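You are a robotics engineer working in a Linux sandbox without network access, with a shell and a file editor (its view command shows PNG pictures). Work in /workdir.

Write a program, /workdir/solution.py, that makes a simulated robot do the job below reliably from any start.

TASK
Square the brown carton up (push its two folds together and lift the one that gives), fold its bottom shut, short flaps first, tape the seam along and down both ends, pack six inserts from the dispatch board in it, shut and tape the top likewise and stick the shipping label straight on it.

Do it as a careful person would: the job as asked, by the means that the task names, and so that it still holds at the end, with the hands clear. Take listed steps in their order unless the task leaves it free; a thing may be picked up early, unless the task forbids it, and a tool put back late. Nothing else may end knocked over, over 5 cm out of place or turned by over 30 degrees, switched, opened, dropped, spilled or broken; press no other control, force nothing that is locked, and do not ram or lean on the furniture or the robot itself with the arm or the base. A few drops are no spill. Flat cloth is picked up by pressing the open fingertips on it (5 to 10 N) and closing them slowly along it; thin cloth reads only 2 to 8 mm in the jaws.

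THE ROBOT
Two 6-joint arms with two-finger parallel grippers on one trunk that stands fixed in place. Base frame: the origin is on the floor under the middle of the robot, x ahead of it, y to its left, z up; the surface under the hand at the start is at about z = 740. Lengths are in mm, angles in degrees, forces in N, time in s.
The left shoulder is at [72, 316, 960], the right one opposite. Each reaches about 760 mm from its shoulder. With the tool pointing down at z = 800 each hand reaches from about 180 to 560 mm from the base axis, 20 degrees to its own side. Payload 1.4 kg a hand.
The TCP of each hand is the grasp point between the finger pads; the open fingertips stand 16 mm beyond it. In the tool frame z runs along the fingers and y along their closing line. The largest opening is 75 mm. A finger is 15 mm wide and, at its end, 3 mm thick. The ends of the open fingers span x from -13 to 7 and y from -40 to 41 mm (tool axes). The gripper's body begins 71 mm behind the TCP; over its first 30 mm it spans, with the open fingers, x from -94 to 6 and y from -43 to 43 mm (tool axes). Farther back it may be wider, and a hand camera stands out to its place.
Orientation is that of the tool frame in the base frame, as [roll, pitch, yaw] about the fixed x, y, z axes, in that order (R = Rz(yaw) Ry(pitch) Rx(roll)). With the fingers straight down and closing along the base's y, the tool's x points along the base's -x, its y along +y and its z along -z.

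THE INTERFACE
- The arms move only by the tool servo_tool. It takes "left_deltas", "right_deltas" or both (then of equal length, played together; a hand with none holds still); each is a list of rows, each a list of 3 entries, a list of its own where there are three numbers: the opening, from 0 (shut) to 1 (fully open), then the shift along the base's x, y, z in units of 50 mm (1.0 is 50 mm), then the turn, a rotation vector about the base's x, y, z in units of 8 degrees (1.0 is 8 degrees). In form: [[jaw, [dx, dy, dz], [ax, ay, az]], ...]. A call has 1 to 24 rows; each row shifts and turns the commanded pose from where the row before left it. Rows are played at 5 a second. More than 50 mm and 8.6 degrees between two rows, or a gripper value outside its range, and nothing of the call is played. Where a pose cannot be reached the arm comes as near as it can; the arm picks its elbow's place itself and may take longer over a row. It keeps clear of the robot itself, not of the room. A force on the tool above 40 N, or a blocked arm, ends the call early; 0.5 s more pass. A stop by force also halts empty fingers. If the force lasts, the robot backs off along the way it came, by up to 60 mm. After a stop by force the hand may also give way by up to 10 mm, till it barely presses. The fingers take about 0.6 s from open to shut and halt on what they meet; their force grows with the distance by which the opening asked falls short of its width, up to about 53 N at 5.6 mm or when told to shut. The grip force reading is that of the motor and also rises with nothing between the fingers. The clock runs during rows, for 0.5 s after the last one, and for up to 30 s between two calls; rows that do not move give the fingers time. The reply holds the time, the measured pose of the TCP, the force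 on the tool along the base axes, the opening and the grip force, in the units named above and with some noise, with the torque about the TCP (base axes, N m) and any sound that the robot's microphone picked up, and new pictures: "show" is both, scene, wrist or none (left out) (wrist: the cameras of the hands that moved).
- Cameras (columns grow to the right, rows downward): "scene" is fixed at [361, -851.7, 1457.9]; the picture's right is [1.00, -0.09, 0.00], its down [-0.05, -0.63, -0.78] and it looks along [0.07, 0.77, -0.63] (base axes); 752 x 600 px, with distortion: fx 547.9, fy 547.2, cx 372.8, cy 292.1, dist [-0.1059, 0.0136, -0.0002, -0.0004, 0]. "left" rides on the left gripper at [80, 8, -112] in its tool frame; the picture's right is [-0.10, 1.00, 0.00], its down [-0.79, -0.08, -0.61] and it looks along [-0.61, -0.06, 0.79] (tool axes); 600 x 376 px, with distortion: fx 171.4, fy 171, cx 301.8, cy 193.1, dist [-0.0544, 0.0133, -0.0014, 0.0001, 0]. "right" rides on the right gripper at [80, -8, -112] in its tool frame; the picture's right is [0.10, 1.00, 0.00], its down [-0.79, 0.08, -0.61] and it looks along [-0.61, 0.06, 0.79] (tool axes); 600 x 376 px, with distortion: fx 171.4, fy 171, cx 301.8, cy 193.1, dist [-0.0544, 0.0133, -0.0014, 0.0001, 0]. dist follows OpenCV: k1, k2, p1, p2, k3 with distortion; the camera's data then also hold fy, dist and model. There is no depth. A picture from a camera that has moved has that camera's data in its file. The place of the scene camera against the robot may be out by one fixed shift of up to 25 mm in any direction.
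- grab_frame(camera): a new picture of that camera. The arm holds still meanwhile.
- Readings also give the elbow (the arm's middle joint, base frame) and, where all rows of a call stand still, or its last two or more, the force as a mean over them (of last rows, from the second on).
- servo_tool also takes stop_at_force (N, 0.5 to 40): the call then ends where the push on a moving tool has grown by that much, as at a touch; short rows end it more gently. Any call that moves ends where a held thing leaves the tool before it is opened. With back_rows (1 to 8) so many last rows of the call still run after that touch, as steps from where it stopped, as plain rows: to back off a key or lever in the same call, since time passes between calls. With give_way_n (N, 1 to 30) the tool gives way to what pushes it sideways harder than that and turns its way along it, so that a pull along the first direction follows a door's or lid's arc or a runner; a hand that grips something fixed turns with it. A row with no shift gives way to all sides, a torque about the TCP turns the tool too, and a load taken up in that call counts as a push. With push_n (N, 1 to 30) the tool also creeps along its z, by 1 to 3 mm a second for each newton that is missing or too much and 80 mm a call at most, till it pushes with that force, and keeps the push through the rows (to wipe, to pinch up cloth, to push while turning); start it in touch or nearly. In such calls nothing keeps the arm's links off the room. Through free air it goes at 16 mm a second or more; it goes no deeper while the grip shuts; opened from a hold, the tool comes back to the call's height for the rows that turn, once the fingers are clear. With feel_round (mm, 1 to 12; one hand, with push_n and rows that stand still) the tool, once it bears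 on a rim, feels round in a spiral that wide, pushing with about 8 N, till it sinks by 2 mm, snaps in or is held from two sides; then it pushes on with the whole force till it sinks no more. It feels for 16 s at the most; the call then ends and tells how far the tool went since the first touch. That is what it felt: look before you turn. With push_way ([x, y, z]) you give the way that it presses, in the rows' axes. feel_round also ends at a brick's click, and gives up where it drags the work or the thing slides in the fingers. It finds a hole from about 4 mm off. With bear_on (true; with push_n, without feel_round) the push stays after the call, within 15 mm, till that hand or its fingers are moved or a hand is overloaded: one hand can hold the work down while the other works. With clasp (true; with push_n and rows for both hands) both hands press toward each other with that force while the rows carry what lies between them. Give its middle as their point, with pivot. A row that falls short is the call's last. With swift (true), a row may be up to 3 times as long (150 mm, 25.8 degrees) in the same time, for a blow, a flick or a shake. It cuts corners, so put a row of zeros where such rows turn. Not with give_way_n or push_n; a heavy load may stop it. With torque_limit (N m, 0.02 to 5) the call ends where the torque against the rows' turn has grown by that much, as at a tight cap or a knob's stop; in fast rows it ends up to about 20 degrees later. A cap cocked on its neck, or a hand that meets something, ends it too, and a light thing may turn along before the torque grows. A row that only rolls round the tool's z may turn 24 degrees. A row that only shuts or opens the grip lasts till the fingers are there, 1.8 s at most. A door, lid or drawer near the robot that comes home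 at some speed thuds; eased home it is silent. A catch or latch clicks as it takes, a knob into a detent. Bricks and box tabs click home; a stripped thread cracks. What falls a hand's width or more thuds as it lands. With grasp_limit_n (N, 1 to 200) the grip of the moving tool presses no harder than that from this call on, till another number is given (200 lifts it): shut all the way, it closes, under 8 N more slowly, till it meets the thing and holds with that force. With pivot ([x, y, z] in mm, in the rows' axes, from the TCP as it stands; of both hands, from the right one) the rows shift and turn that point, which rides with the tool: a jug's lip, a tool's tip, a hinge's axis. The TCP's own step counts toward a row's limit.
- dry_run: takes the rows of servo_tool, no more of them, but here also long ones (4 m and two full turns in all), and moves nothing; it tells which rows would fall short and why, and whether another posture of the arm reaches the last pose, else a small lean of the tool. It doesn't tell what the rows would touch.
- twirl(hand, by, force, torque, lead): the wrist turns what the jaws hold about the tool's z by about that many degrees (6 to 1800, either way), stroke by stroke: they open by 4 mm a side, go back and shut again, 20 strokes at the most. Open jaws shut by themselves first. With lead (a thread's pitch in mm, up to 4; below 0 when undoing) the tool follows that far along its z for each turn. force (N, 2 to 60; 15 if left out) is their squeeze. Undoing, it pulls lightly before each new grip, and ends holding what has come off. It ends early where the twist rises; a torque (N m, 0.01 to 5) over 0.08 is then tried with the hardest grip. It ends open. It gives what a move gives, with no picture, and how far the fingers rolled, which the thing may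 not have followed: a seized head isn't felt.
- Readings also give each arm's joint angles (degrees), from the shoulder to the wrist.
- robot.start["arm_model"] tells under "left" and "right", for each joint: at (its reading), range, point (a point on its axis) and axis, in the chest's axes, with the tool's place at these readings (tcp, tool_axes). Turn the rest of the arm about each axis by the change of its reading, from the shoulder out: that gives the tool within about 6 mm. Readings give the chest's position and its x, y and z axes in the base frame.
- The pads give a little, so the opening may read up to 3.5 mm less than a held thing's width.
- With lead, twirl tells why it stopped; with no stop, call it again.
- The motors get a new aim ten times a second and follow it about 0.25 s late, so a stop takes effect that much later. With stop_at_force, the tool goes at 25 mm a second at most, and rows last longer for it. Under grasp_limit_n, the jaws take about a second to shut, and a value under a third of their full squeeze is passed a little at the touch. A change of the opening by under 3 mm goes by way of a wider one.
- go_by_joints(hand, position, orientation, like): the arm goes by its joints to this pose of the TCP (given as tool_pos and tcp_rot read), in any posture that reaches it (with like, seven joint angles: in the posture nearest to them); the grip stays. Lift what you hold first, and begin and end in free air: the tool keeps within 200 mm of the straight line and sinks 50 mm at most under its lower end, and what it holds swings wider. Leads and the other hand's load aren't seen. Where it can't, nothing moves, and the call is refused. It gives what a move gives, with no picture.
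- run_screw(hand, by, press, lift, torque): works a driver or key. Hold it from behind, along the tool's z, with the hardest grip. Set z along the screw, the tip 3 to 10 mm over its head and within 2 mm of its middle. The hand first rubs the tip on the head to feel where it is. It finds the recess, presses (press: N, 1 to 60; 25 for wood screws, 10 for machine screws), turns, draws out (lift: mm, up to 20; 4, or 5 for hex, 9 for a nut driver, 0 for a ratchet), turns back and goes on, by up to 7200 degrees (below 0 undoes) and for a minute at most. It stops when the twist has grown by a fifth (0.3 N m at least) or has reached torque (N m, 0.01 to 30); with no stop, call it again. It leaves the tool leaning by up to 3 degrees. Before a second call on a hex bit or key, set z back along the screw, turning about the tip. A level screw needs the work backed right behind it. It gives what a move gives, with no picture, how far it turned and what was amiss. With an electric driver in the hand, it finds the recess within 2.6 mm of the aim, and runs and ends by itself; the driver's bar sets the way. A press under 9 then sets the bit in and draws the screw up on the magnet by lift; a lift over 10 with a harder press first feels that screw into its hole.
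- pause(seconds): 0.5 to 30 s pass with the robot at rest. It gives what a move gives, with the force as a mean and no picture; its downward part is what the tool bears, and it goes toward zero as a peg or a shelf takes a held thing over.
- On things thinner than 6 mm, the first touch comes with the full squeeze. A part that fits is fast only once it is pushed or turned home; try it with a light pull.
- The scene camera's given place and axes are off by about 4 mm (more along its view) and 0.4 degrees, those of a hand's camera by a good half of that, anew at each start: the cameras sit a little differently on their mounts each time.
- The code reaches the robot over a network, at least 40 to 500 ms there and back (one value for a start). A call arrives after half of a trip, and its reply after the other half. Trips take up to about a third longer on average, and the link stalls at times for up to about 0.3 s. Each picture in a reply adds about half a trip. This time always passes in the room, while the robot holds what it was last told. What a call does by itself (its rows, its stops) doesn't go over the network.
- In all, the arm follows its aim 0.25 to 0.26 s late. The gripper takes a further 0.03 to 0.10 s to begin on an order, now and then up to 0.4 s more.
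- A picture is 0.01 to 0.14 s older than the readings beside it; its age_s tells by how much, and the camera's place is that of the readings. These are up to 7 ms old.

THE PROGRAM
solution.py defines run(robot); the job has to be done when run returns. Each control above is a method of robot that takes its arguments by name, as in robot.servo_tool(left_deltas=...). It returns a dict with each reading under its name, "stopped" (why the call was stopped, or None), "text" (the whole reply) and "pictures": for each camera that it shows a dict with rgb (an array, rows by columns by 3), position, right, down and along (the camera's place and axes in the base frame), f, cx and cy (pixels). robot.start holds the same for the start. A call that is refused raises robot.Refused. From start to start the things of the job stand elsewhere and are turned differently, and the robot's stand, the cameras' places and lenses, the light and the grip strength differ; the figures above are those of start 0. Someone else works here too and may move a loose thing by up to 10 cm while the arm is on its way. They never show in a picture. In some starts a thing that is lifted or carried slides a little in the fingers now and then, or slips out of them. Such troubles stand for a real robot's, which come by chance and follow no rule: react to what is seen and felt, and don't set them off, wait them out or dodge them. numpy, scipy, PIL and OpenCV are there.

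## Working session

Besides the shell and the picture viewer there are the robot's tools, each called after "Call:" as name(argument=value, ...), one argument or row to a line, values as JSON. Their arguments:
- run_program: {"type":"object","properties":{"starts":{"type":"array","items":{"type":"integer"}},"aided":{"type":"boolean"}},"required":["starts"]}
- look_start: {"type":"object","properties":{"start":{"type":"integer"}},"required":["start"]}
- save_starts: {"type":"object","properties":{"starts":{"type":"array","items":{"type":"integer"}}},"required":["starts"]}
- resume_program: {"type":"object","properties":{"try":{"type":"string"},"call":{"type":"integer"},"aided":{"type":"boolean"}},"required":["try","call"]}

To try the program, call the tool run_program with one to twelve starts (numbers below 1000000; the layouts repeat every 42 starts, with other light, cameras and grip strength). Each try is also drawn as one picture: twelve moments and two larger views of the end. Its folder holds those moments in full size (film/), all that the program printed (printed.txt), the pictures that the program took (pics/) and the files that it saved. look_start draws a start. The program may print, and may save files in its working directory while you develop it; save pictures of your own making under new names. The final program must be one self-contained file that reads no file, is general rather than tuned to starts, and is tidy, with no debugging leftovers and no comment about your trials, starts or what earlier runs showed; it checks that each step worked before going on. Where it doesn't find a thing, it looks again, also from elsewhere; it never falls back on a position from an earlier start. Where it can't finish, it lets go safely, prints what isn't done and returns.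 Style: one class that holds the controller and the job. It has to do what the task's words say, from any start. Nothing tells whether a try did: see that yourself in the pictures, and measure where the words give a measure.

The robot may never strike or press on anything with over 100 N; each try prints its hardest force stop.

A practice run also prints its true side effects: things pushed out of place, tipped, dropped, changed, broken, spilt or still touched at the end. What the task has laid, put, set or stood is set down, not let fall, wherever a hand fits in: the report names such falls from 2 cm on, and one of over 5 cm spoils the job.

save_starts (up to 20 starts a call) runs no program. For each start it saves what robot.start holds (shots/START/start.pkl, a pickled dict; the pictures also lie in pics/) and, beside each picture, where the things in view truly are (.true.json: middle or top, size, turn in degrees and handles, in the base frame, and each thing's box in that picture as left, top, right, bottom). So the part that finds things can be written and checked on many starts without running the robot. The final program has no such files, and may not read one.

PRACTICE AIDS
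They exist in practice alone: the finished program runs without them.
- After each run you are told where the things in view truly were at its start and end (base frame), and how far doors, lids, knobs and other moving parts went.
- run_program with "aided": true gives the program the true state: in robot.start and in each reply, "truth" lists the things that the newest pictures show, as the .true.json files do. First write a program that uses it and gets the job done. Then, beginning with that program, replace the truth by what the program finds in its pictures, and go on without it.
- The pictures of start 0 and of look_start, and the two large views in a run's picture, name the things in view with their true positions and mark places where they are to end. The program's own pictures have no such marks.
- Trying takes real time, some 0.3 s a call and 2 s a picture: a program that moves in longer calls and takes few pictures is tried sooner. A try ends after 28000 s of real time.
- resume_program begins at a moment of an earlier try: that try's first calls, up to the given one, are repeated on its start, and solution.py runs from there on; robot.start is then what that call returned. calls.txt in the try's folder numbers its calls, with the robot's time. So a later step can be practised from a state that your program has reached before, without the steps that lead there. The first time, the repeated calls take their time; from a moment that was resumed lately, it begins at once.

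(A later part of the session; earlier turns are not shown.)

```bash
cd /workdir; ls; ls dev dev/src; wc -l dev/src/*; cat dev/src/00_head.py dev/src/10_geo.py dev/src/15_shapes.py
```

```text
dev
pics
runs
shots
solution.py
start0
dev:
__pycache__
all.py
ba1.py
ba2.py
ba3.py
ba4.py
ba5.py
body.py
build
conv.py
ctl.py
dv.py
fake
fastik.py
geo.py
id1.py
id2.py
job.py
kin.py
lay.py
lay2.py
layouts.pk
lg
mklay.py
mont.py
src
survey0.pk
survey1.pk
survey2.pk
survey3.pk
survey4.pk
survey5.pk
survey6.pk
t_cal.py
t_cal2.py
t_cal3.py
t_fit.py
t_leaf.py
t_mos.py
t_sur.py
views.pk
vis.py

dev/src:
00_head.py
10_geo.py
15_shapes.py
20_arm.py
30_cam.py
40_fit.py
50_square.py
99_end.py
   45 dev/src/00_head.py
  156 dev/src/10_geo.py
   84 dev/src/15_shapes.py
  267 dev/src/20_arm.py
  182 dev/src/30_cam.py
  147 dev/src/40_fit.py
  149 dev/src/50_square.py
    4 dev/src/99_end.py
 1034 total
"""Squares up, tapes, packs, shuts and labels a carton with two soft arms.

Lengths are in mm, angles in degrees and forces in N. A pose is a 4 x 4 matrix in the base
frame. A hand is LEFT or RIGHT, which is also the sign of y on its side.
"""
import itertools

import cv2
import numpy as np
from scipy.sparse.csgraph import dijkstra
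from scipy.spatial.transform import Rotation

LEFT, RIGHT = HANDS = (1, -1)
NAME = {LEFT: "left", RIGHT: "right"}
X, Y, Z = np.eye(3)

# The arms: link lengths, joint ranges, and how the soft joints behave.
SHOULDER, UPPER_ARM, FOREARM, WRIST_LINK, ELBOW_BEND = 20.0, 264.0, 252.2, 74.1, 13.77
WRIST = np.array([-44.0, 0, -166.2])
LOW = np.array([-147.0, -87, 21, -87, 4, -117])
HIGH = np.array([172.0, 117, 174, 87, 176, 117])
STIFFNESS = np.array([80.0, 80, 80, 10, 10, 10])  # N m per radian
FRICTION = np.array([0.35, 0.95, 0.95, 0.9, 1.05, 0.9])  # how far a joint trails its aim
FLEX = np.array([0.1, 0.03, 0.04, 0.08, 0.11, 0.12])  # unread yield per degree of that trail

# Points of the shut fingers' end, and balls (x, y, z, radius) that cover the hand.
TIP, HEEL, TOE = np.array([[-3.0, 0, 16], [-13, 0, 16], [7, 0, 16]])
FINGER = np.array([(-8, 1, 12, 4), (2, 1, 12, 4), (-13, 2, 0, 6), (0, 2, 0, 6), (-22, 3, -16, 8),
                   (-3, 5, -16, 9), (-38, 5, -34, 10), (-6, 8, -35, 12), (-72, 6, -58, 11),
                   (-42, 9, -55, 14), (-8, 12, -57, 15)], float)
PALM = np.array([(x, y, -86, 21) for x in (-76, -44, -12) for y in (-25, 25)]
                + [(-44, 0, -120, 35), (-44, 0, -160, 38), (-44, 0, -195, 32), (15, 0, -115, 11),
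                   (38, 0, -115, 11), (60, 0, -115, 12), (86, 0, -119, 24)], float)

TABLE = 740.0
BOARD_TOP = 748.0
INSERT_TOP = 782.0
LABEL_TOP = 823.0
GUN_HEIGHT = 777.0
FLAP, FLAP_NOTCH = 86.0, (1.0, 3.0)
# How the carton can rest: its turn from standing, and its middle's height with square and sheared walls.
POSTURES = {"lying": (-90 * X, 3.7, 85), "on flaps": (0 * X, 137, 0), "on end": (90 * Y, 3.7, 120),
            "upright": (0 * X, 53, 0)}
INSERTS = [f"insert {number}" for number in range(1, 7)]
SURE = 0.42  # the share of its edges that shows a thing to be there


def unit(v):
    v = np.asarray(v, float)
    return v / (np.linalg.norm(v, axis=-1, keepdims=True) + 1e-12)


def stack(*parts):
    return np.stack(np.broadcast_arrays(*parts), -1).astype(float)


def dot(a, b):
    return (a * b).sum(-1)


def sin(angle):
    return np.sin(np.radians(angle))


def cos(angle):
    return np.cos(np.radians(angle))


def heading(v):
    return np.degrees(np.arctan2(v[..., 1], v[..., 0]))


def wrap(angle, period=360):
    return (angle + period / 2) % period - period / 2


def pose(axes=np.eye(3), place=(0, 0, 0)):
    out = np.zeros(np.broadcast_shapes(np.shape(axes)[:-2], np.shape(place)[:-1]) + (4, 4))
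    out[..., :3, :3], out[..., :3, 3], out[..., 3, 3] = axes, place, 1
    return out


def shift(x=0, y=0, z=0):
    return pose(place=stack(x, y, z))


def turn(axis, angle=1.0):
    """The pose turned by the rotation vector axis * angle."""
    vector = np.asarray(axis, float) * np.asarray(angle, float)[..., None]
    axes = Rotation.from_rotvec(vector.reshape(-1, 3), degrees=True).as_matrix()
    return pose(axes.reshape(vector.shape + (3,)))


def aligned(z, x):
    """The pose with this z axis, and its x axis as near to x as can be."""
    z = unit(z)
    y = unit(np.cross(z, x))
    return pose(stack(np.cross(y, z), y, z))


def put(frame, points):
    return rotate(frame, points) + frame[..., :3, 3]


def rotate(frame, vectors):
    return (frame[..., :3, :3] @ np.asarray(vectors, float)[..., None])[..., 0]


def placed(frame, point, place):
    """The frame, shifted so that this point of it comes to the place."""
    return pose(place=place - put(frame, point)) @ frame


def inverse(frame):
    return np.linalg.inv(frame)


def twist(a, b):
    """Shift and rotation vector that lead from pose a to pose b."""
    axes = b[..., :3, :3] @ np.swapaxes(a[..., :3, :3], -1, -2)
    vector = Rotation.from_matrix(axes.reshape(-1, 3, 3)).as_rotvec(degrees=True)
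    return b[..., :3, 3] - a[..., :3, 3], vector.reshape(axes.shape[:-1])


def blend(a, b, share, pivot=(0, 0, 0)):
    share = np.asarray(share, float)
    place = put(a, pivot) + share[..., None] * (put(b, pivot) - put(a, pivot))
    return placed(turn(twist(a, b)[1], share) @ a, pivot, place)


def box_distance(points, box):
    """Signed distance from a box, which is its frame and its half sizes."""
    frame, half = box
    over = np.abs((points - frame[:3, 3]) @ frame[:3, :3]) - half
    return np.linalg.norm(np.maximum(over, 0), axis=-1) + np.minimum(over.max(-1), 0)


def box(frame, low, high):
    return frame @ pose(place=np.add(low, high) / 2), np.subtract(high, low) / 2


def chain(hand, joints):
    """The tool's pose, and the places of shoulder, elbow, forearm's end and wrist motor."""
    base, lift, elbow, pitch, swing, roll = np.moveaxis(np.asarray(joints, float), -1, 0)
    out = stack(cos(base), -hand * sin(base), 0)
    across = np.cross(Z, out)

    def along(rise):
        return cos(rise)[..., None] * out + sin(rise)[..., None] * Z

    a = np.array([60, 300 * hand, 960]) + SHOULDER * out
    b = a + UPPER_ARM * along(90 - lift)
    c = b + FOREARM * along(90 - lift - elbow + ELBOW_BEND)
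    link, under = along(90 - lift - elbow - pitch), along(-lift - elbow - pitch)
    z = sin(swing)[..., None] * link - hand * cos(swing)[..., None] * across
    x = cos(roll)[..., None] * under - hand * sin(roll)[..., None] * np.cross(z, under)
    wrist = c + WRIST_LINK * link
    return placed(aligned(z, x), WRIST, wrist), (a, b, c, wrist - 66 * under)


def nominal_mount(hand):
    return shift(79.6, 8 * hand, -112.3) @ aligned((-0.6093, -0.0595 * hand, 0.7907),
                                                   (-0.0975 * hand, 0.9952, 0))


def forward(hand, joints):
    return chain(hand, joints)[0]


def solve(hand, tool):
    """Joint angles for a pose. Beyond the arm's length the elbow's angle leaves its range."""
    wrist = put(tool, WRIST) - [60, 300 * hand, 960]
    out = unit(wrist * [1, 1, 0])
    across = np.cross(Z, out)
    x, z = tool[..., :3, 0], tool[..., :3, 2]
    link = unit(z - across * dot(z, across)[..., None])
    end = wrist - WRIST_LINK * link - SHOULDER * out
    span = np.linalg.norm(end, axis=-1)
    bend = (span ** 2 - UPPER_ARM ** 2 - FOREARM ** 2) / (2 * UPPER_ARM * FOREARM)
    bend = np.degrees(np.arccos(np.clip(bend, -1, 1)))
    rise = heading(stack(dot(end, out), end[..., 2])) + heading(
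        stack(UPPER_ARM + FOREARM * cos(bend), FOREARM * sin(bend)))
    elbow = bend + ELBOW_BEND - np.maximum(span - UPPER_ARM - FOREARM, 0) / 3
    pitch = wrap(rise - bend - ELBOW_BEND - heading(stack(dot(link, out), link[..., 2])))
    swing = heading(stack(-hand * dot(z, across), dot(z, link)))
    under = np.cross(across, link)
    roll = heading(stack(dot(under, x), -hand * dot(np.cross(under, x), z)))
    return stack(-hand * heading(out), 90 - rise, elbow, pitch, swing, roll)


def jacobian(hand, joints, point):
    """Shift of a point of the tool per degree of each joint, a row for each."""
    joints = np.asarray(joints)[..., None, :]
    return (put(forward(hand, joints + 0.01 * np.eye(6)), point)
            - put(forward(hand, joints), point)) / 0.01


def lean_for(hand, joints, point, force):
    """How far the joints' aims must lead for this point of the tool to exert the force."""
    torque = dot(jacobian(hand, joints, point), np.asarray(force, float)[..., None, :])
    return np.degrees(np.degrees(torque) / 1000 / STIFFNESS) * (1 + FLEX)


# The things of the job, each as a list of boxes. Values start with x, y and yaw, and may come in rows.

def level(values, height=0.0):
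    values = np.asarray(values, float)
    return shift(values[..., 0], values[..., 1], height) @ turn(Z, values[..., 2])


def block(length, width, low, high):
    return lambda values: [box(level(values), (-length / 2, -width / 2, low), (length / 2, width / 2, high))]


def leaflet_shape(values):
    return [box(level(values, TABLE + 2) @ turn(Y, -60), (0, -210, -1), (297, 210, 1))]


def gun_parts(frame):
    """Handle, roll, hub and roller."""
    return [box(frame, (-153.5, -29.5, -16), (-33, -7.5, 16)), box(frame, (-19, -47, -24), (91, 63, 24)),
            box(frame, (-2, -30, 24), (74, 46, 25)), box(frame, (128.5, -62.5, -25), (153.5, -37.5, 25))]


def gun_shape(values):
    return gun_parts(level(values, GUN_HEIGHT))


def carton_frame(values, posture):
    """The carton's middle, with x along its long walls and z toward the end that is worked on."""
    tip, rise, side = POSTURES[posture]
    return level(values, TABLE + rise + side * sin(np.asarray(values)[..., 3])) @ turn(tip)


def carton_parts(values, posture):
    """Walls, flaps of the worked end and flaps of the other end, each in the order +y, +x, -y, -x.

    The values go on with the angle between the walls and the eight flaps' angles.
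    """
    values = np.asarray(values, float)
    frame, skew = carton_frame(values, posture), values[..., 3]
    long_wall = shift(85 * cos(skew), 85 * sin(skew) + 2)
    short_wall = shift(120) @ turn(Z, skew - 180) @ shift(0, 2)
    walls = [(frame @ turn(Z, about) @ wall, half) for about in (0, 180)
             for wall, half in ((long_wall, np.array([120, 1.8, 51])), (short_wall, np.array([85, 1.8, 47])))]
    flaps = [box(wall @ turn(Y, 180 * end) @ shift(z=half[2]) @ turn(X, values[..., 4 + 4 * end + i]),
                 (FLAP_NOTCH[i % 2] - half[0], -1.8, 0), (half[0] - FLAP_NOTCH[i % 2], 1.8, FLAP))
             for end in (0, 1) for i, (wall, half) in enumerate(walls)]
    return walls + flaps


SHAPES = {"table edge": block(1, 1000, TABLE - 2, TABLE), "leaflet": leaflet_shape,
          "taping board": block(270, 330, TABLE, BOARD_TOP), "gun": gun_shape,
          "label": block(76, 114, LABEL_TOP - 1, LABEL_TOP),
          "dispatch board": block(180, 320, TABLE, BOARD_TOP),
          **dict.fromkeys(INSERTS, block(48, 72, BOARD_TOP, INSERT_TOP))}


def sideways(hand, lean, pitch):
    """A hand that points ahead and down by pitch, leans out to its side and has its camera outermost."""
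    return turn(Y, pitch) @ aligned(stack(cos(lean), -hand * sin(lean), 0), hand * Y)


def outline(half):
    """Short strokes along a box's edges, as their two ends. A square box stands for a drum."""
    if half[0] == half[1]:
        angles = np.arange(0, 360, 400 / half[0])[:, None] + np.degrees([[[0]], [[1 / half[0]]]])
        return stack(half[0] * cos(angles), half[0] * sin(angles), [-half[2], half[2]]).reshape(2, -1, 3)
    strokes = []
    for axis, a, b in itertools.product(range(3), (-1, 1), (-1, 1)):
        along = np.linspace(-half[axis], half[axis], 2 + int(half[axis] / 5))[1:-1] + [[0], [1]]
        strokes.append(np.roll(stack(along, a * half[axis - 2], b * half[axis - 1]), axis, -1))
    return np.concatenate(strokes, 1)


def hidden(points, eye, parts):
    """Which points lie behind any of these boxes."""
    out = np.zeros(len(points), bool)
    for frame, half in parts:
        half = np.maximum(half * ([0.8, 0.8, 1] if half[0] == half[1] else 1) - 0.7, 0.01)
        start = (points - frame[:3, 3]) @ frame[:3, :3]
        way = (eye - points) @ frame[:3, :3] + 1e-9
        a, b = (-half - start) / way, (half - start) / way
        out |= np.minimum(a, b).max(1).clip(0) < np.maximum(a, b).min(1).clip(None, 1)
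    return out
```

```bash
cd /workdir; cat dev/src/20_arm.py dev/src/50_square.py
```

```text
class CartonJob:
    """The controller of both arms, what it knows of the bench, and the job's steps."""

    def __init__(self, robot):
        self.robot = robot
        self.reading = robot.start
        self.random = np.random.default_rng(0)
        self.offset = {h: np.zeros(6) for h in HANDS}  # true less read joint angles
        self.mount = {h: nominal_mount(h) for h in HANDS}
        self.point = {h: TIP for h in HANDS}  # the point of the tool that works
        self.load = {h: None for h in HANDS}  # weight, its place and the balls of a held thing
        self.jaw = {h: min(1.0, self.reading[NAME[h] + "_opening"] / 75) for h in HANDS}
        self.things = {"table": [box(pose(), (150, -1000, 600), (1200, 1000, TABLE))],
                       "robot": [box(pose(), (-100, -400, 800), (130, 400, 915))]}
        self.known = {}  # the values of each thing's shape
        self.posture = "lying"
        self.command, self.goal, self.force, self.way, self.trim = {}, {}, {}, {}, {}
        self.start_from_readings()

    # ---------------------------------------------------------------- driving the arms

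    def call(self, name, **arguments):
        reply = getattr(self.robot, name)(**arguments)
        self.reading = {**self.reading, **reply}
        return reply

    def read_pose(self, hand):
        angles = self.reading[NAME[hand] + "_tcp_rot"]
        return pose(Rotation.from_euler("xyz", angles, degrees=True).as_matrix(),
                    self.reading[NAME[hand] + "_tool_pos"])

    def joints(self, hand, read=None):
        """The true joint angles, as well as they are known."""
        read = solve(hand, self.read_pose(hand) if read is None else read)
        return read + self.offset[hand] + FLEX * (read - solve(hand, self.command[hand]))

    def tool(self, hand):
        return forward(hand, self.joints(hand))

    def wanted(self, hand):
        return forward(hand, self.goal[hand])

    def error(self, hand):
        """From the working point to where it should be."""
        return put(self.wanted(hand), self.point[hand]) - put(self.tool(hand), self.point[hand])

    def opening(self, hand):
        return self.reading[NAME[hand] + "_opening"]

    def start_from_readings(self):
        """The robot holds its measured poses at the start and after a stop."""
        for hand in HANDS:
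            self.command[hand] = self.read_pose(hand)
            self.goal[hand] = self.joints(hand)
            self.force[hand], self.way[hand], self.trim[hand] = np.zeros(3), np.zeros(6), np.zeros(6)

    def send(self, aims, jaws):
        """Plays rows of motor angles and jaw openings, split as the robot needs them."""
        rows = {h: [] for h in aims}
        for i in range(len(next(iter(aims.values())))):
            ends = {h: forward(h, np.clip(aims[h][i], LOW, HIGH)) for h in aims}
            steps = {h: twist(self.command[h], ends[h]) for h in aims}
            parts = 1 + int(max(max(np.linalg.norm(d) / 49, np.linalg.norm(r) / 8.5)
                                for d, r in steps.values()))
            for hand, (d, r) in steps.items():
                self.command[hand], self.jaw[hand] = ends[hand], float(jaws[hand][i])
                rows[hand] += parts * [[self.jaw[hand], (d / 50 / parts).tolist(),
                                        (r / 8 / parts).tolist()]]
        for first in range(0, len(rows[hand]), 24):
            self.call("servo_tool", **{NAME[h] + "_deltas": rows[h][first:first + 24] for h in rows})
            if self.reading["stopped"]:
                self.start_from_readings()
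                raise RuntimeError(f"the arm was stopped: {self.reading['stopped']}")

    def follow(self, paths, forces=None, jaws=None, rest=True):
        """Follows rows of true joint angles, leading them for friction, weight and force."""
        aims, openings = {}, {}
        for hand, path in paths.items():
            force = (forces or {}).get(hand, np.zeros((len(path), 3)))
            aim = path - self.offset[hand] + self.trim[hand]
            aim += lean_for(hand, path, self.point[hand], force)
            if self.load[hand]:
                aim += lean_for(hand, path, self.load[hand][1], self.load[hand][0] * Z)
            lead = []
            for joints in path:
                self.way[hand] = np.clip(self.way[hand] + 4 * (joints - self.goal[hand]), -1, 1)
                self.goal[hand] = joints
                lead.append(FRICTION * self.way[hand])
            self.force[hand] = force[-1]
            aims[hand] = aim + lead
            if rest:
                aims[hand] = np.vstack([aims[hand], aims[hand][-1], aim[-1] + 0.5 * lead[-1]])
            jaw = (jaws or {}).get(hand, self.jaw[hand])
            openings[hand] = np.interp(range(len(aims[hand])), (-1, len(path) - 1),
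                                       (self.jaw[hand], jaw))
        self.send(aims, openings)

    def move(self, poses, forces=None, jaws=None, step=25, rest=True):
        """Moves the hands together in straight lines through their poses.

        Each hand exerts its force (one, or one for each pose) with its working point.
        """
        poses = {h: np.reshape(p, (-1, 4, 4)) for h, p in poses.items()}
        keys = {h: np.concatenate([[self.wanted(h)], poses[h]]) for h in poses}
        loads = {h: np.vstack([self.force[h], np.broadcast_to(
            (forces or {}).get(h, 0.0), (len(poses[h]), 3))]) for h in poses}
        paths, pushes = {h: [] for h in poses}, {h: [] for h in poses}
        for i in range(len(next(iter(poses.values())))):
            rows = 1 + int(max(max(
                np.linalg.norm(np.diff(put(keys[h][i:i + 2], self.point[h]), axis=0)) / step,
                np.linalg.norm(twist(*keys[h][i:i + 2])[1]) / min(6.5, step / 3),
                np.linalg.norm(loads[h][i + 1] - loads[h][i]) / 2.5) for h in poses))
            share = np.arange(1, rows + 1) / rows
            for h in poses:
                paths[h].extend(solve(h, blend(*keys[h][i:i + 2], share, self.point[h])))
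                pushes[h].extend(loads[h][i] + share[:, None] * (loads[h][i + 1] - loads[h][i]))
        for hand in poses:
            if self.slack(hand, np.array(paths[hand])).min() < -4:
                raise RuntimeError(f"the {NAME[hand]} hand cannot reach its work")
        self.follow({h: np.array(paths[h]) for h in poses},
                    {h: np.array(pushes[h]) for h in poses}, jaws, rest)

    def settle(self, *hands, within=2.5):
        """In free air: works the remaining error of the joints off."""
        for _ in range(3):
            hands = [h for h in hands if np.linalg.norm(self.error(h)) > within]
            if not hands:
                return
            for hand in hands:
                miss = self.goal[hand] - self.joints(hand)
                short = miss * self.way[hand] > 0
                self.trim[hand] = np.clip(self.trim[hand] + np.where(
                    short | (abs(miss) > FRICTION), 0.8 * miss, 0), -4, 4)
                self.way[hand] = np.where(abs(miss) > 0.2, np.sign(miss), 0)
            self.follow({h: self.goal[h][None] for h in hands})

    def track(self, ways, axes, force, most, free=(1, 1, 1)):
        """Follows rows of poses and learns the force that this takes, along the free ones of these axes."""
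        learnt = {h: np.array(force, float) for h in ways}
        for i in range(len(next(iter(ways.values())))):
            self.move({h: ways[h][i] for h in ways},
                      {h: rotate(axes[h][i], learnt[h]) for h in ways}, step=14, rest=False)
            for hand in ways:
                arm, along = (hand, self.goal[hand], self.point[hand]), axes[hand][i, :3, :3].T
                give = lean_for(*arm, along) @ jacobian(*arm) @ along.T + np.eye(3)
                learnt[hand] += 0.7 * np.linalg.solve(give, along @ self.error(hand) * free) * free
                learnt[hand] *= np.where(free, most / max(most, np.linalg.norm(learnt[hand] * free)), 1)

    def grip(self, hand, jaw):
        """Sets the jaws and waits for them."""
        self.send({hand: np.tile(solve(hand, self.command[hand]), (3, 1))}, {hand: [jaw] * 3})

    # ---------------------------------------------------------------- keeping clear

    def slack(self, hand, joints):
        """Degrees left to the nearest end of a joint's range."""
        read = joints - self.offset[hand]
        return np.minimum(read - LOW, HIGH - read).min(-1)

    def balls(self, hand, joints, jaw=None, fingers=0, laden=True):
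        """Centres and radii of the balls that cover an arm, less so many from each finger's end."""
        tool, (shoulder, elbow, end, motor) = chain(hand, joints)
        finger = FINGER[fingers:] + [0, 37.5 * (self.jaw[hand] if jaw is None else jaw), 0, 0]
        held = self.load[hand][2] if self.load[hand] and laden else np.zeros((0, 4))
        local = np.vstack([finger, finger * [1, -1, 1, 1], PALM, held])
        links = [shoulder + t * (elbow - shoulder) for t in (0.4, 0.7, 1)]
        links += [elbow + t * (end - elbow) for t in (0.2, 0.4, 0.6, 0.8, 1)] + [motor]
        centres = local[:, :3] @ np.swapaxes(tool[..., :3, :3], -1, -2) + tool[..., None, :3, 3]
        return (np.concatenate([centres, np.stack(links, -2)], -2),
                np.r_[local[:, 3], 42, 42, 48, 40, 36, 36, 36, 42, 40])

    def room(self, hand, joints, jaw=None, fingers=0, ignore=()):
        """Distance between an arm and the things on the bench."""
        centres, radii = self.balls(hand, joints, jaw, fingers, laden=not fingers)
        return np.min([(box_distance(centres, part) - radii).min(-1)
                       for name, parts in self.things.items() if name not in ignore
                       for part in parts], 0)

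    def apart(self, hand, joints, others):
        """Distance between an arm and the other one."""
        (a, ra), (b, rb) = self.balls(hand, joints), self.balls(-hand, others)
        squares = (dot(a, a)[..., None] + dot(b, b)[..., None, :]
                   - 2 * a @ np.swapaxes(b, -1, -2))
        return (np.sqrt(np.maximum(squares, 0)) - ra[:, None] - rb).min((-1, -2))

    def clearance(self, hand, joints):
        return np.minimum(self.room(hand, joints), self.apart(hand, joints, self.goal[-hand]) - 10)

    def route(self, hand, target, margin):
        """Corners of a free way in joint space to the target, or None."""
        lever = np.array([8.0, 7, 6, 4.5, 4, 3])
        ends = np.array([self.goal[hand], target])
        tight = self.clearance(hand, ends) - 2

        def free(a, b):
            path = np.linspace(a, b, 3 + int(np.linalg.norm((b - a) * lever) / 18))
            away = np.linalg.norm((path[:, None] - ends) * lever, axis=-1)
            return (self.clearance(hand, path) > np.minimum(margin, (tight + 0.1 * away).min(1))).all()

        if free(*ends):
            return ends
        spread = self.random.uniform(0.1, 1, (600, 1)) * [35, 30, 35, 45, 40, 45]
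        nodes = self.random.normal(
            ends[0] + self.random.uniform(-0.3, 1.3, (600, 1)).clip(0, 1) * (ends[1] - ends[0]), spread)
        nodes = nodes[(self.slack(hand, nodes) > 2) & (self.clearance(hand, nodes) > margin + 5)]
        nodes = np.vstack([ends, nodes[:160]])
        cost = np.linalg.norm((nodes[:, None] - nodes) * lever, axis=-1) + 80
        proven = set()
        for _ in range(700):
            before = dijkstra(cost, indices=1, return_predecessors=True)[1]
            way = [0]
            while way[-1] > 1 or len(way) == 1:
                way.append(before[way[-1]])
            if way[-1] < 0:
                break
            for a, b in itertools.pairwise(way):
                if (a, b) not in proven and not free(nodes[a], nodes[b]):
                    cost[a, b] = cost[b, a] = np.inf
                    break
                proven.add((a, b))
            else:
                return nodes[way]
        return None

    def travel(self, hand, target, jaw=None):
        """Goes to a pose by a way that touches nothing."""
        joints = solve(hand, target)
        if self.slack(hand, joints) < -2:
            raise RuntimeError(f"the {NAME[hand]} hand cannot reach its work")
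        for margin in (30, 18, 10):
            corners = self.route(hand, joints, margin)
            if corners is not None:
                break
        else:
            raise RuntimeError(f"the {NAME[hand]} hand finds no free way")
        path, pace = [], 0.65 if self.load[hand] or margin < 20 else 1
        for a, b in itertools.pairwise(corners):
            tools = forward(hand, np.linspace(a, b, 11))
            d, r = (10 * np.linalg.norm(v, axis=1).max() for v in twist(tools[:-1], tools[1:]))
            share = np.linspace(0, 1, 3 + int(max(d / 38, r / 7) / pace))[1:, None]
            path.extend(a + (b - a) * (share - 0.06 * sin(360 * share)))
        self.trim[hand] *= 0.5
        self.follow({hand: np.array(path)}, jaws=None if jaw is None else {hand: jaw})

    def rating(self, hand, ways, jaw=None, fingers=0, ignore=()):
        """Rates ways (rows of poses) by reach and room: 1 is ample, 0 is none."""
        joints = solve(hand, ways)
        reach = self.slack(hand, joints).min(-1) / 15
        rating = np.minimum(reach, 1) + 0.02 * np.minimum(reach, 3)
        good = reach > -0.2
        room = self.room(hand, joints[good], jaw, fingers, ignore).min(-1) / 20
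        rating[good] += np.minimum(room - np.minimum(reach[good], 1), 0)
        return rating

    @staticmethod
    def choose(what, rating, *choices):
        """The best-rated combination of the choices, the first of each being liked a little more."""
        options = np.array(list(itertools.product(*choices)), float)
        ratings = np.concatenate([rating(*part.T[..., None])
                                  for part in np.array_split(options, 1 + len(options) // 200)])
        best = np.argmax(ratings - 0.15 * (abs(options - options[0]) / (np.ptp(options, axis=0) + 1e-9)).sum(1))
        print("   choose", what, options[best], round(ratings[best], 2))  # DEBUG
        if ratings[best] < -0.15:
            raise RuntimeError(f"there is no reach or room to {what}")
        return options[best]

    # ---------------------------------------------------------------- squaring up

    def look_at_carton(self, skew=5, flaps=(3, 3, 3, 3), place=30):
        return self.look("carton", np.r_[place, place, place / 3, skew, flaps, np.zeros(4)])

    def expect(self, place=None, skew=None, flaps=None):
        """Notes what a step should have made of the carton."""
        values = self.known["carton"].copy()
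        for where, new in ((slice(0, 3), place), (3, skew), (slice(4, 8), flaps)):
            if new is not None:
                values[where] = new
        self.note("carton", values)

    def gap(self, places, length, width):
        """Distance from the other things of a rectangle on the table, for rows of x, y and yaw."""
        rim = outline(np.array([length / 2, width / 2, 1]))[0]
        rim = rim[rim[:, 2] > 0][::2] * [1, 1, 0]
        points = put(level(places)[..., None, :, :], np.vstack([rim + 745 * Z, rim + 780 * Z]))
        return np.min([box_distance(points, part).min(-1) for name, parts in self.things.items()
                       if name not in ("table", "table edge", "robot", "carton") for part in parts], 0)

    def on_table(self, places):
        """How far places lie beyond the table's near edge."""
        return put(inverse(level(self.known["table edge"])), np.asarray(places) * [1, 1, 0])[..., 0]

    def shove(self):
        """Slides the flat carton with two fingertips to where its folds are easy to get at."""
        start = self.known["carton"][:3]
        places = start + self.random.uniform(-1, 1, (900, 3)) ** 3 * [110, 90, 25]
        places[:450, 2] += 90 - start[2]
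        places[0] = start
        gaps = self.gap(places, 414, 274)
        worth = (np.minimum(gaps / 22, 1) - abs(places[:, 2] - 90) / 50 - abs(places[:, 1] + 40) / 700
                 - np.maximum(abs(places[:, 0] - 420) - 30, 0) / 200
                 - np.maximum(125 - self.on_table(places), 0) / 40)
        for i in np.argsort(-worth):
            if worth[i] < worth[0] + 0.25:
                return False
            path = np.linspace(start, places[i], 7)
            if self.gap(path, 414, 274).min() > min(gaps[0] - 1, 8):
                break
        print("   shove", start, path[-1], gaps[0], gaps[i])  # DEBUG
        ways = {}
        for hand in HANDS:
            def way(along, lean, pitch):
                return placed(sideways(hand, lean, pitch), HEEL, put(level(path), stack(hand * along, 0, 752)))
            ways[hand] = way(*self.choose("slide the carton", lambda *o: self.rating(
                hand, way(*o), 0, ignore=("table", "carton")), (115, 80), (25, 40, 10), (85, 70, 55, 40)))
        for hand in HANDS:
            self.travel(hand, shift(z=50) @ ways[hand][0], jaw=0)
        self.move({h: ways[h][0] for h in HANDS}, step=12)
        self.track({h: ways[h][np.r_[0:7, 6, 6]] for h in HANDS}, dict.fromkeys(HANDS, level(np.zeros((9, 3)))),
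                   -4 * Z, 7, free=(1, 1, 0))
        self.move({h: [ways[h][-1], shift(z=50) @ ways[h][-1]] for h in HANDS})
        self.expect(path[-1])
        return True

    def floor_frame(self):
        """The frame on the floor under the middle of the wall that the lying carton rests on."""
        return level(self.known["carton"]) @ shift(85 * cos(self.known["carton"][3]))

    @staticmethod
    def fingers_at(hand, floor, along, across, height, lean, pitch, jaw=0):
        """Fingers that lean out along the lying carton, the outer one's end at this place."""
        tool = floor @ turn(X, pitch) @ aligned(stack(-hand * sin(lean), 0, -cos(lean)), Y)
        return placed(tool, TIP + stack(0, 37.5 * hand * jaw, 0),
                      put(floor, stack(along, across, height + 10 * abs(sin(pitch)))))

    def lift_fold(self):
        """Pushes the folds together, lifts the right one and bends the carton past square."""
        floor, rest = self.floor_frame(), self.known["carton"][3]
        slide, pitches = 105, (0, -10, -20, -30, -40, 10)
        skews = np.r_[rest, rest, np.linspace(rest, 90, 9)]
        out = np.r_[9, 9, 3 + 0 * skews[2:]]

        def stop(across, lean, pitch):
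            return self.fingers_at(LEFT, floor, 120 + np.array([9, 9, 3, 3 - slide, 3 - slide]), across,
                                   TABLE + np.array([70, 0, 0, 2, 2]), np.where(np.arange(5) < 4, lean, 55), pitch)

        def lift(across, lean, pitch):
            height = TABLE + 170 * sin(skews) - 6 * (skews < 8) + 70 * (np.arange(11) == 0)
            return self.fingers_at(RIGHT, floor, -120 - out - 170 * cos(skews), across, height, lean, pitch)

        clear = {"jaw": 0, "ignore": ("table", "carton")}
        left = stop(*self.choose("stop the fold", lambda *o: self.rating(LEFT, stop(*o), **clear),
                                 (0, 15, -15, 30, -30), (35, 25, 15), pitches))
        across, lean, pitch = self.choose("lift the fold", lambda *o: self.rating(RIGHT, lift(*o), **clear),
                                          (0, 15, -15, 30, -30), (8, 0, -8, 16), pitches)
        right, inward = lift(across, lean, pitch), floor[:3, 0]
        self.travel(LEFT, left[0], jaw=0)
        self.travel(RIGHT, right[0], jaw=0)
        self.settle(*HANDS)
        self.move({LEFT: left[1], RIGHT: right[1]}, dict.fromkeys(HANDS, -2.5 * Z), step=12)
        self.move({LEFT: left[2], RIGHT: right[2]}, {h: -2.5 * Z - 4 * h * inward for h in HANDS}, step=4)
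        push = np.interp(skews[3:], (10, 25, 45, 75), (6, 7, 5, 3))[:, None] * inward
        self.move({LEFT: np.tile(left[2], (8, 1, 1)), RIGHT: right[3:]},
                  {LEFT: -3 * Z - push, RIGHT: push}, step=8)
        moved = pose(place=-slide * inward)
        self.move({LEFT: left[3], RIGHT: moved @ right[-1]}, {LEFT: -Z - 3 * inward, RIGHT: inward}, step=10)
        self.expect(np.r_[(moved @ floor)[:2, 3], self.known["carton"][2]], 90)
        nest = self.nesting(RIGHT, np.array([90, 100, 112]))
        self.move({LEFT: left[4], RIGHT: nest[0]}, {LEFT: -Z, RIGHT: inward}, {RIGHT: 0.66}, step=12)
        self.move({RIGHT: nest[1:]}, {RIGHT: 2 * inward - 4 * Z}, step=8)
        self.move({LEFT: [pose(place=up * Z + away * inward) @ left[4] for away, up in ((40, 35), (130, 110))]})
        self.bend(RIGHT, 112, 138)

    def nesting(self, hand, skews):
        """Poses of the open fingers astride the upper edge on their side, for these angles of the walls."""
        floor = self.floor_frame()

        def way(skews, pitch, across):
            return self.fingers_at(hand, floor, 123 * hand - 170 * cos(skews), across,
                                   TABLE - 14 + 170 * sin(skews), 35, pitch, 0.66)

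        return way(skews, *self.choose(
            "bend the carton", lambda *o: self.rating(hand, way(90 - hand * np.array([-20, 0, 48]), *o), 0.66,
                                                     ignore=("carton",)),
            (0, -10, -20, -30, -40), (0, 15, 30)))

    def bend(self, hand, start, end):
        """Leans the carton over by its upper edge, pressing it onto the table, and lets it spring back."""
        way = self.nesting(hand, np.r_[np.linspace(start, end, 5), np.linspace(end, 90 + 20 * hand, 8)])
        push = -2 * hand * self.floor_frame()[:3, 0] - 5 * Z
        self.move({hand: way[:5]}, {hand: push}, step=8)
        self.call("pause", seconds=3)
        self.move({hand: pose(place=np.linspace(0, 1, 8)[:, None] ** 4 * 50 * Z) @ way[5:]},
                  {hand: np.linspace(0.7, 0, 8)[:, None] * push}, step=18)

    def square_up(self):
        self.look_at_carton(skew=0, flaps=np.zeros(4))
        for _ in range(2):
            if self.shove():
                self.look_at_carton(skew=0, flaps=np.zeros(4))
        for _ in range(6):
            skew = self.known["carton"][3]
            if 85 < skew < 97:
                return
            if skew < 60:
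                self.lift_fold()
            else:
                hand = RIGHT if skew < 90 else LEFT
                start = self.nesting(hand, skew)
                self.travel(hand, pose(place=50 * Z + 25 * hand * self.floor_frame()[:3, 0]) @ start, jaw=0.66)
                self.move({hand: start}, {hand: -4 * Z}, step=10)
                self.bend(hand, skew, 138 if hand == RIGHT else 70 - (skew - 90))
            self.expect(skew=90)
            self.look_at_carton(skew=88, place=50)
        raise RuntimeError("the carton does not stay square")
```

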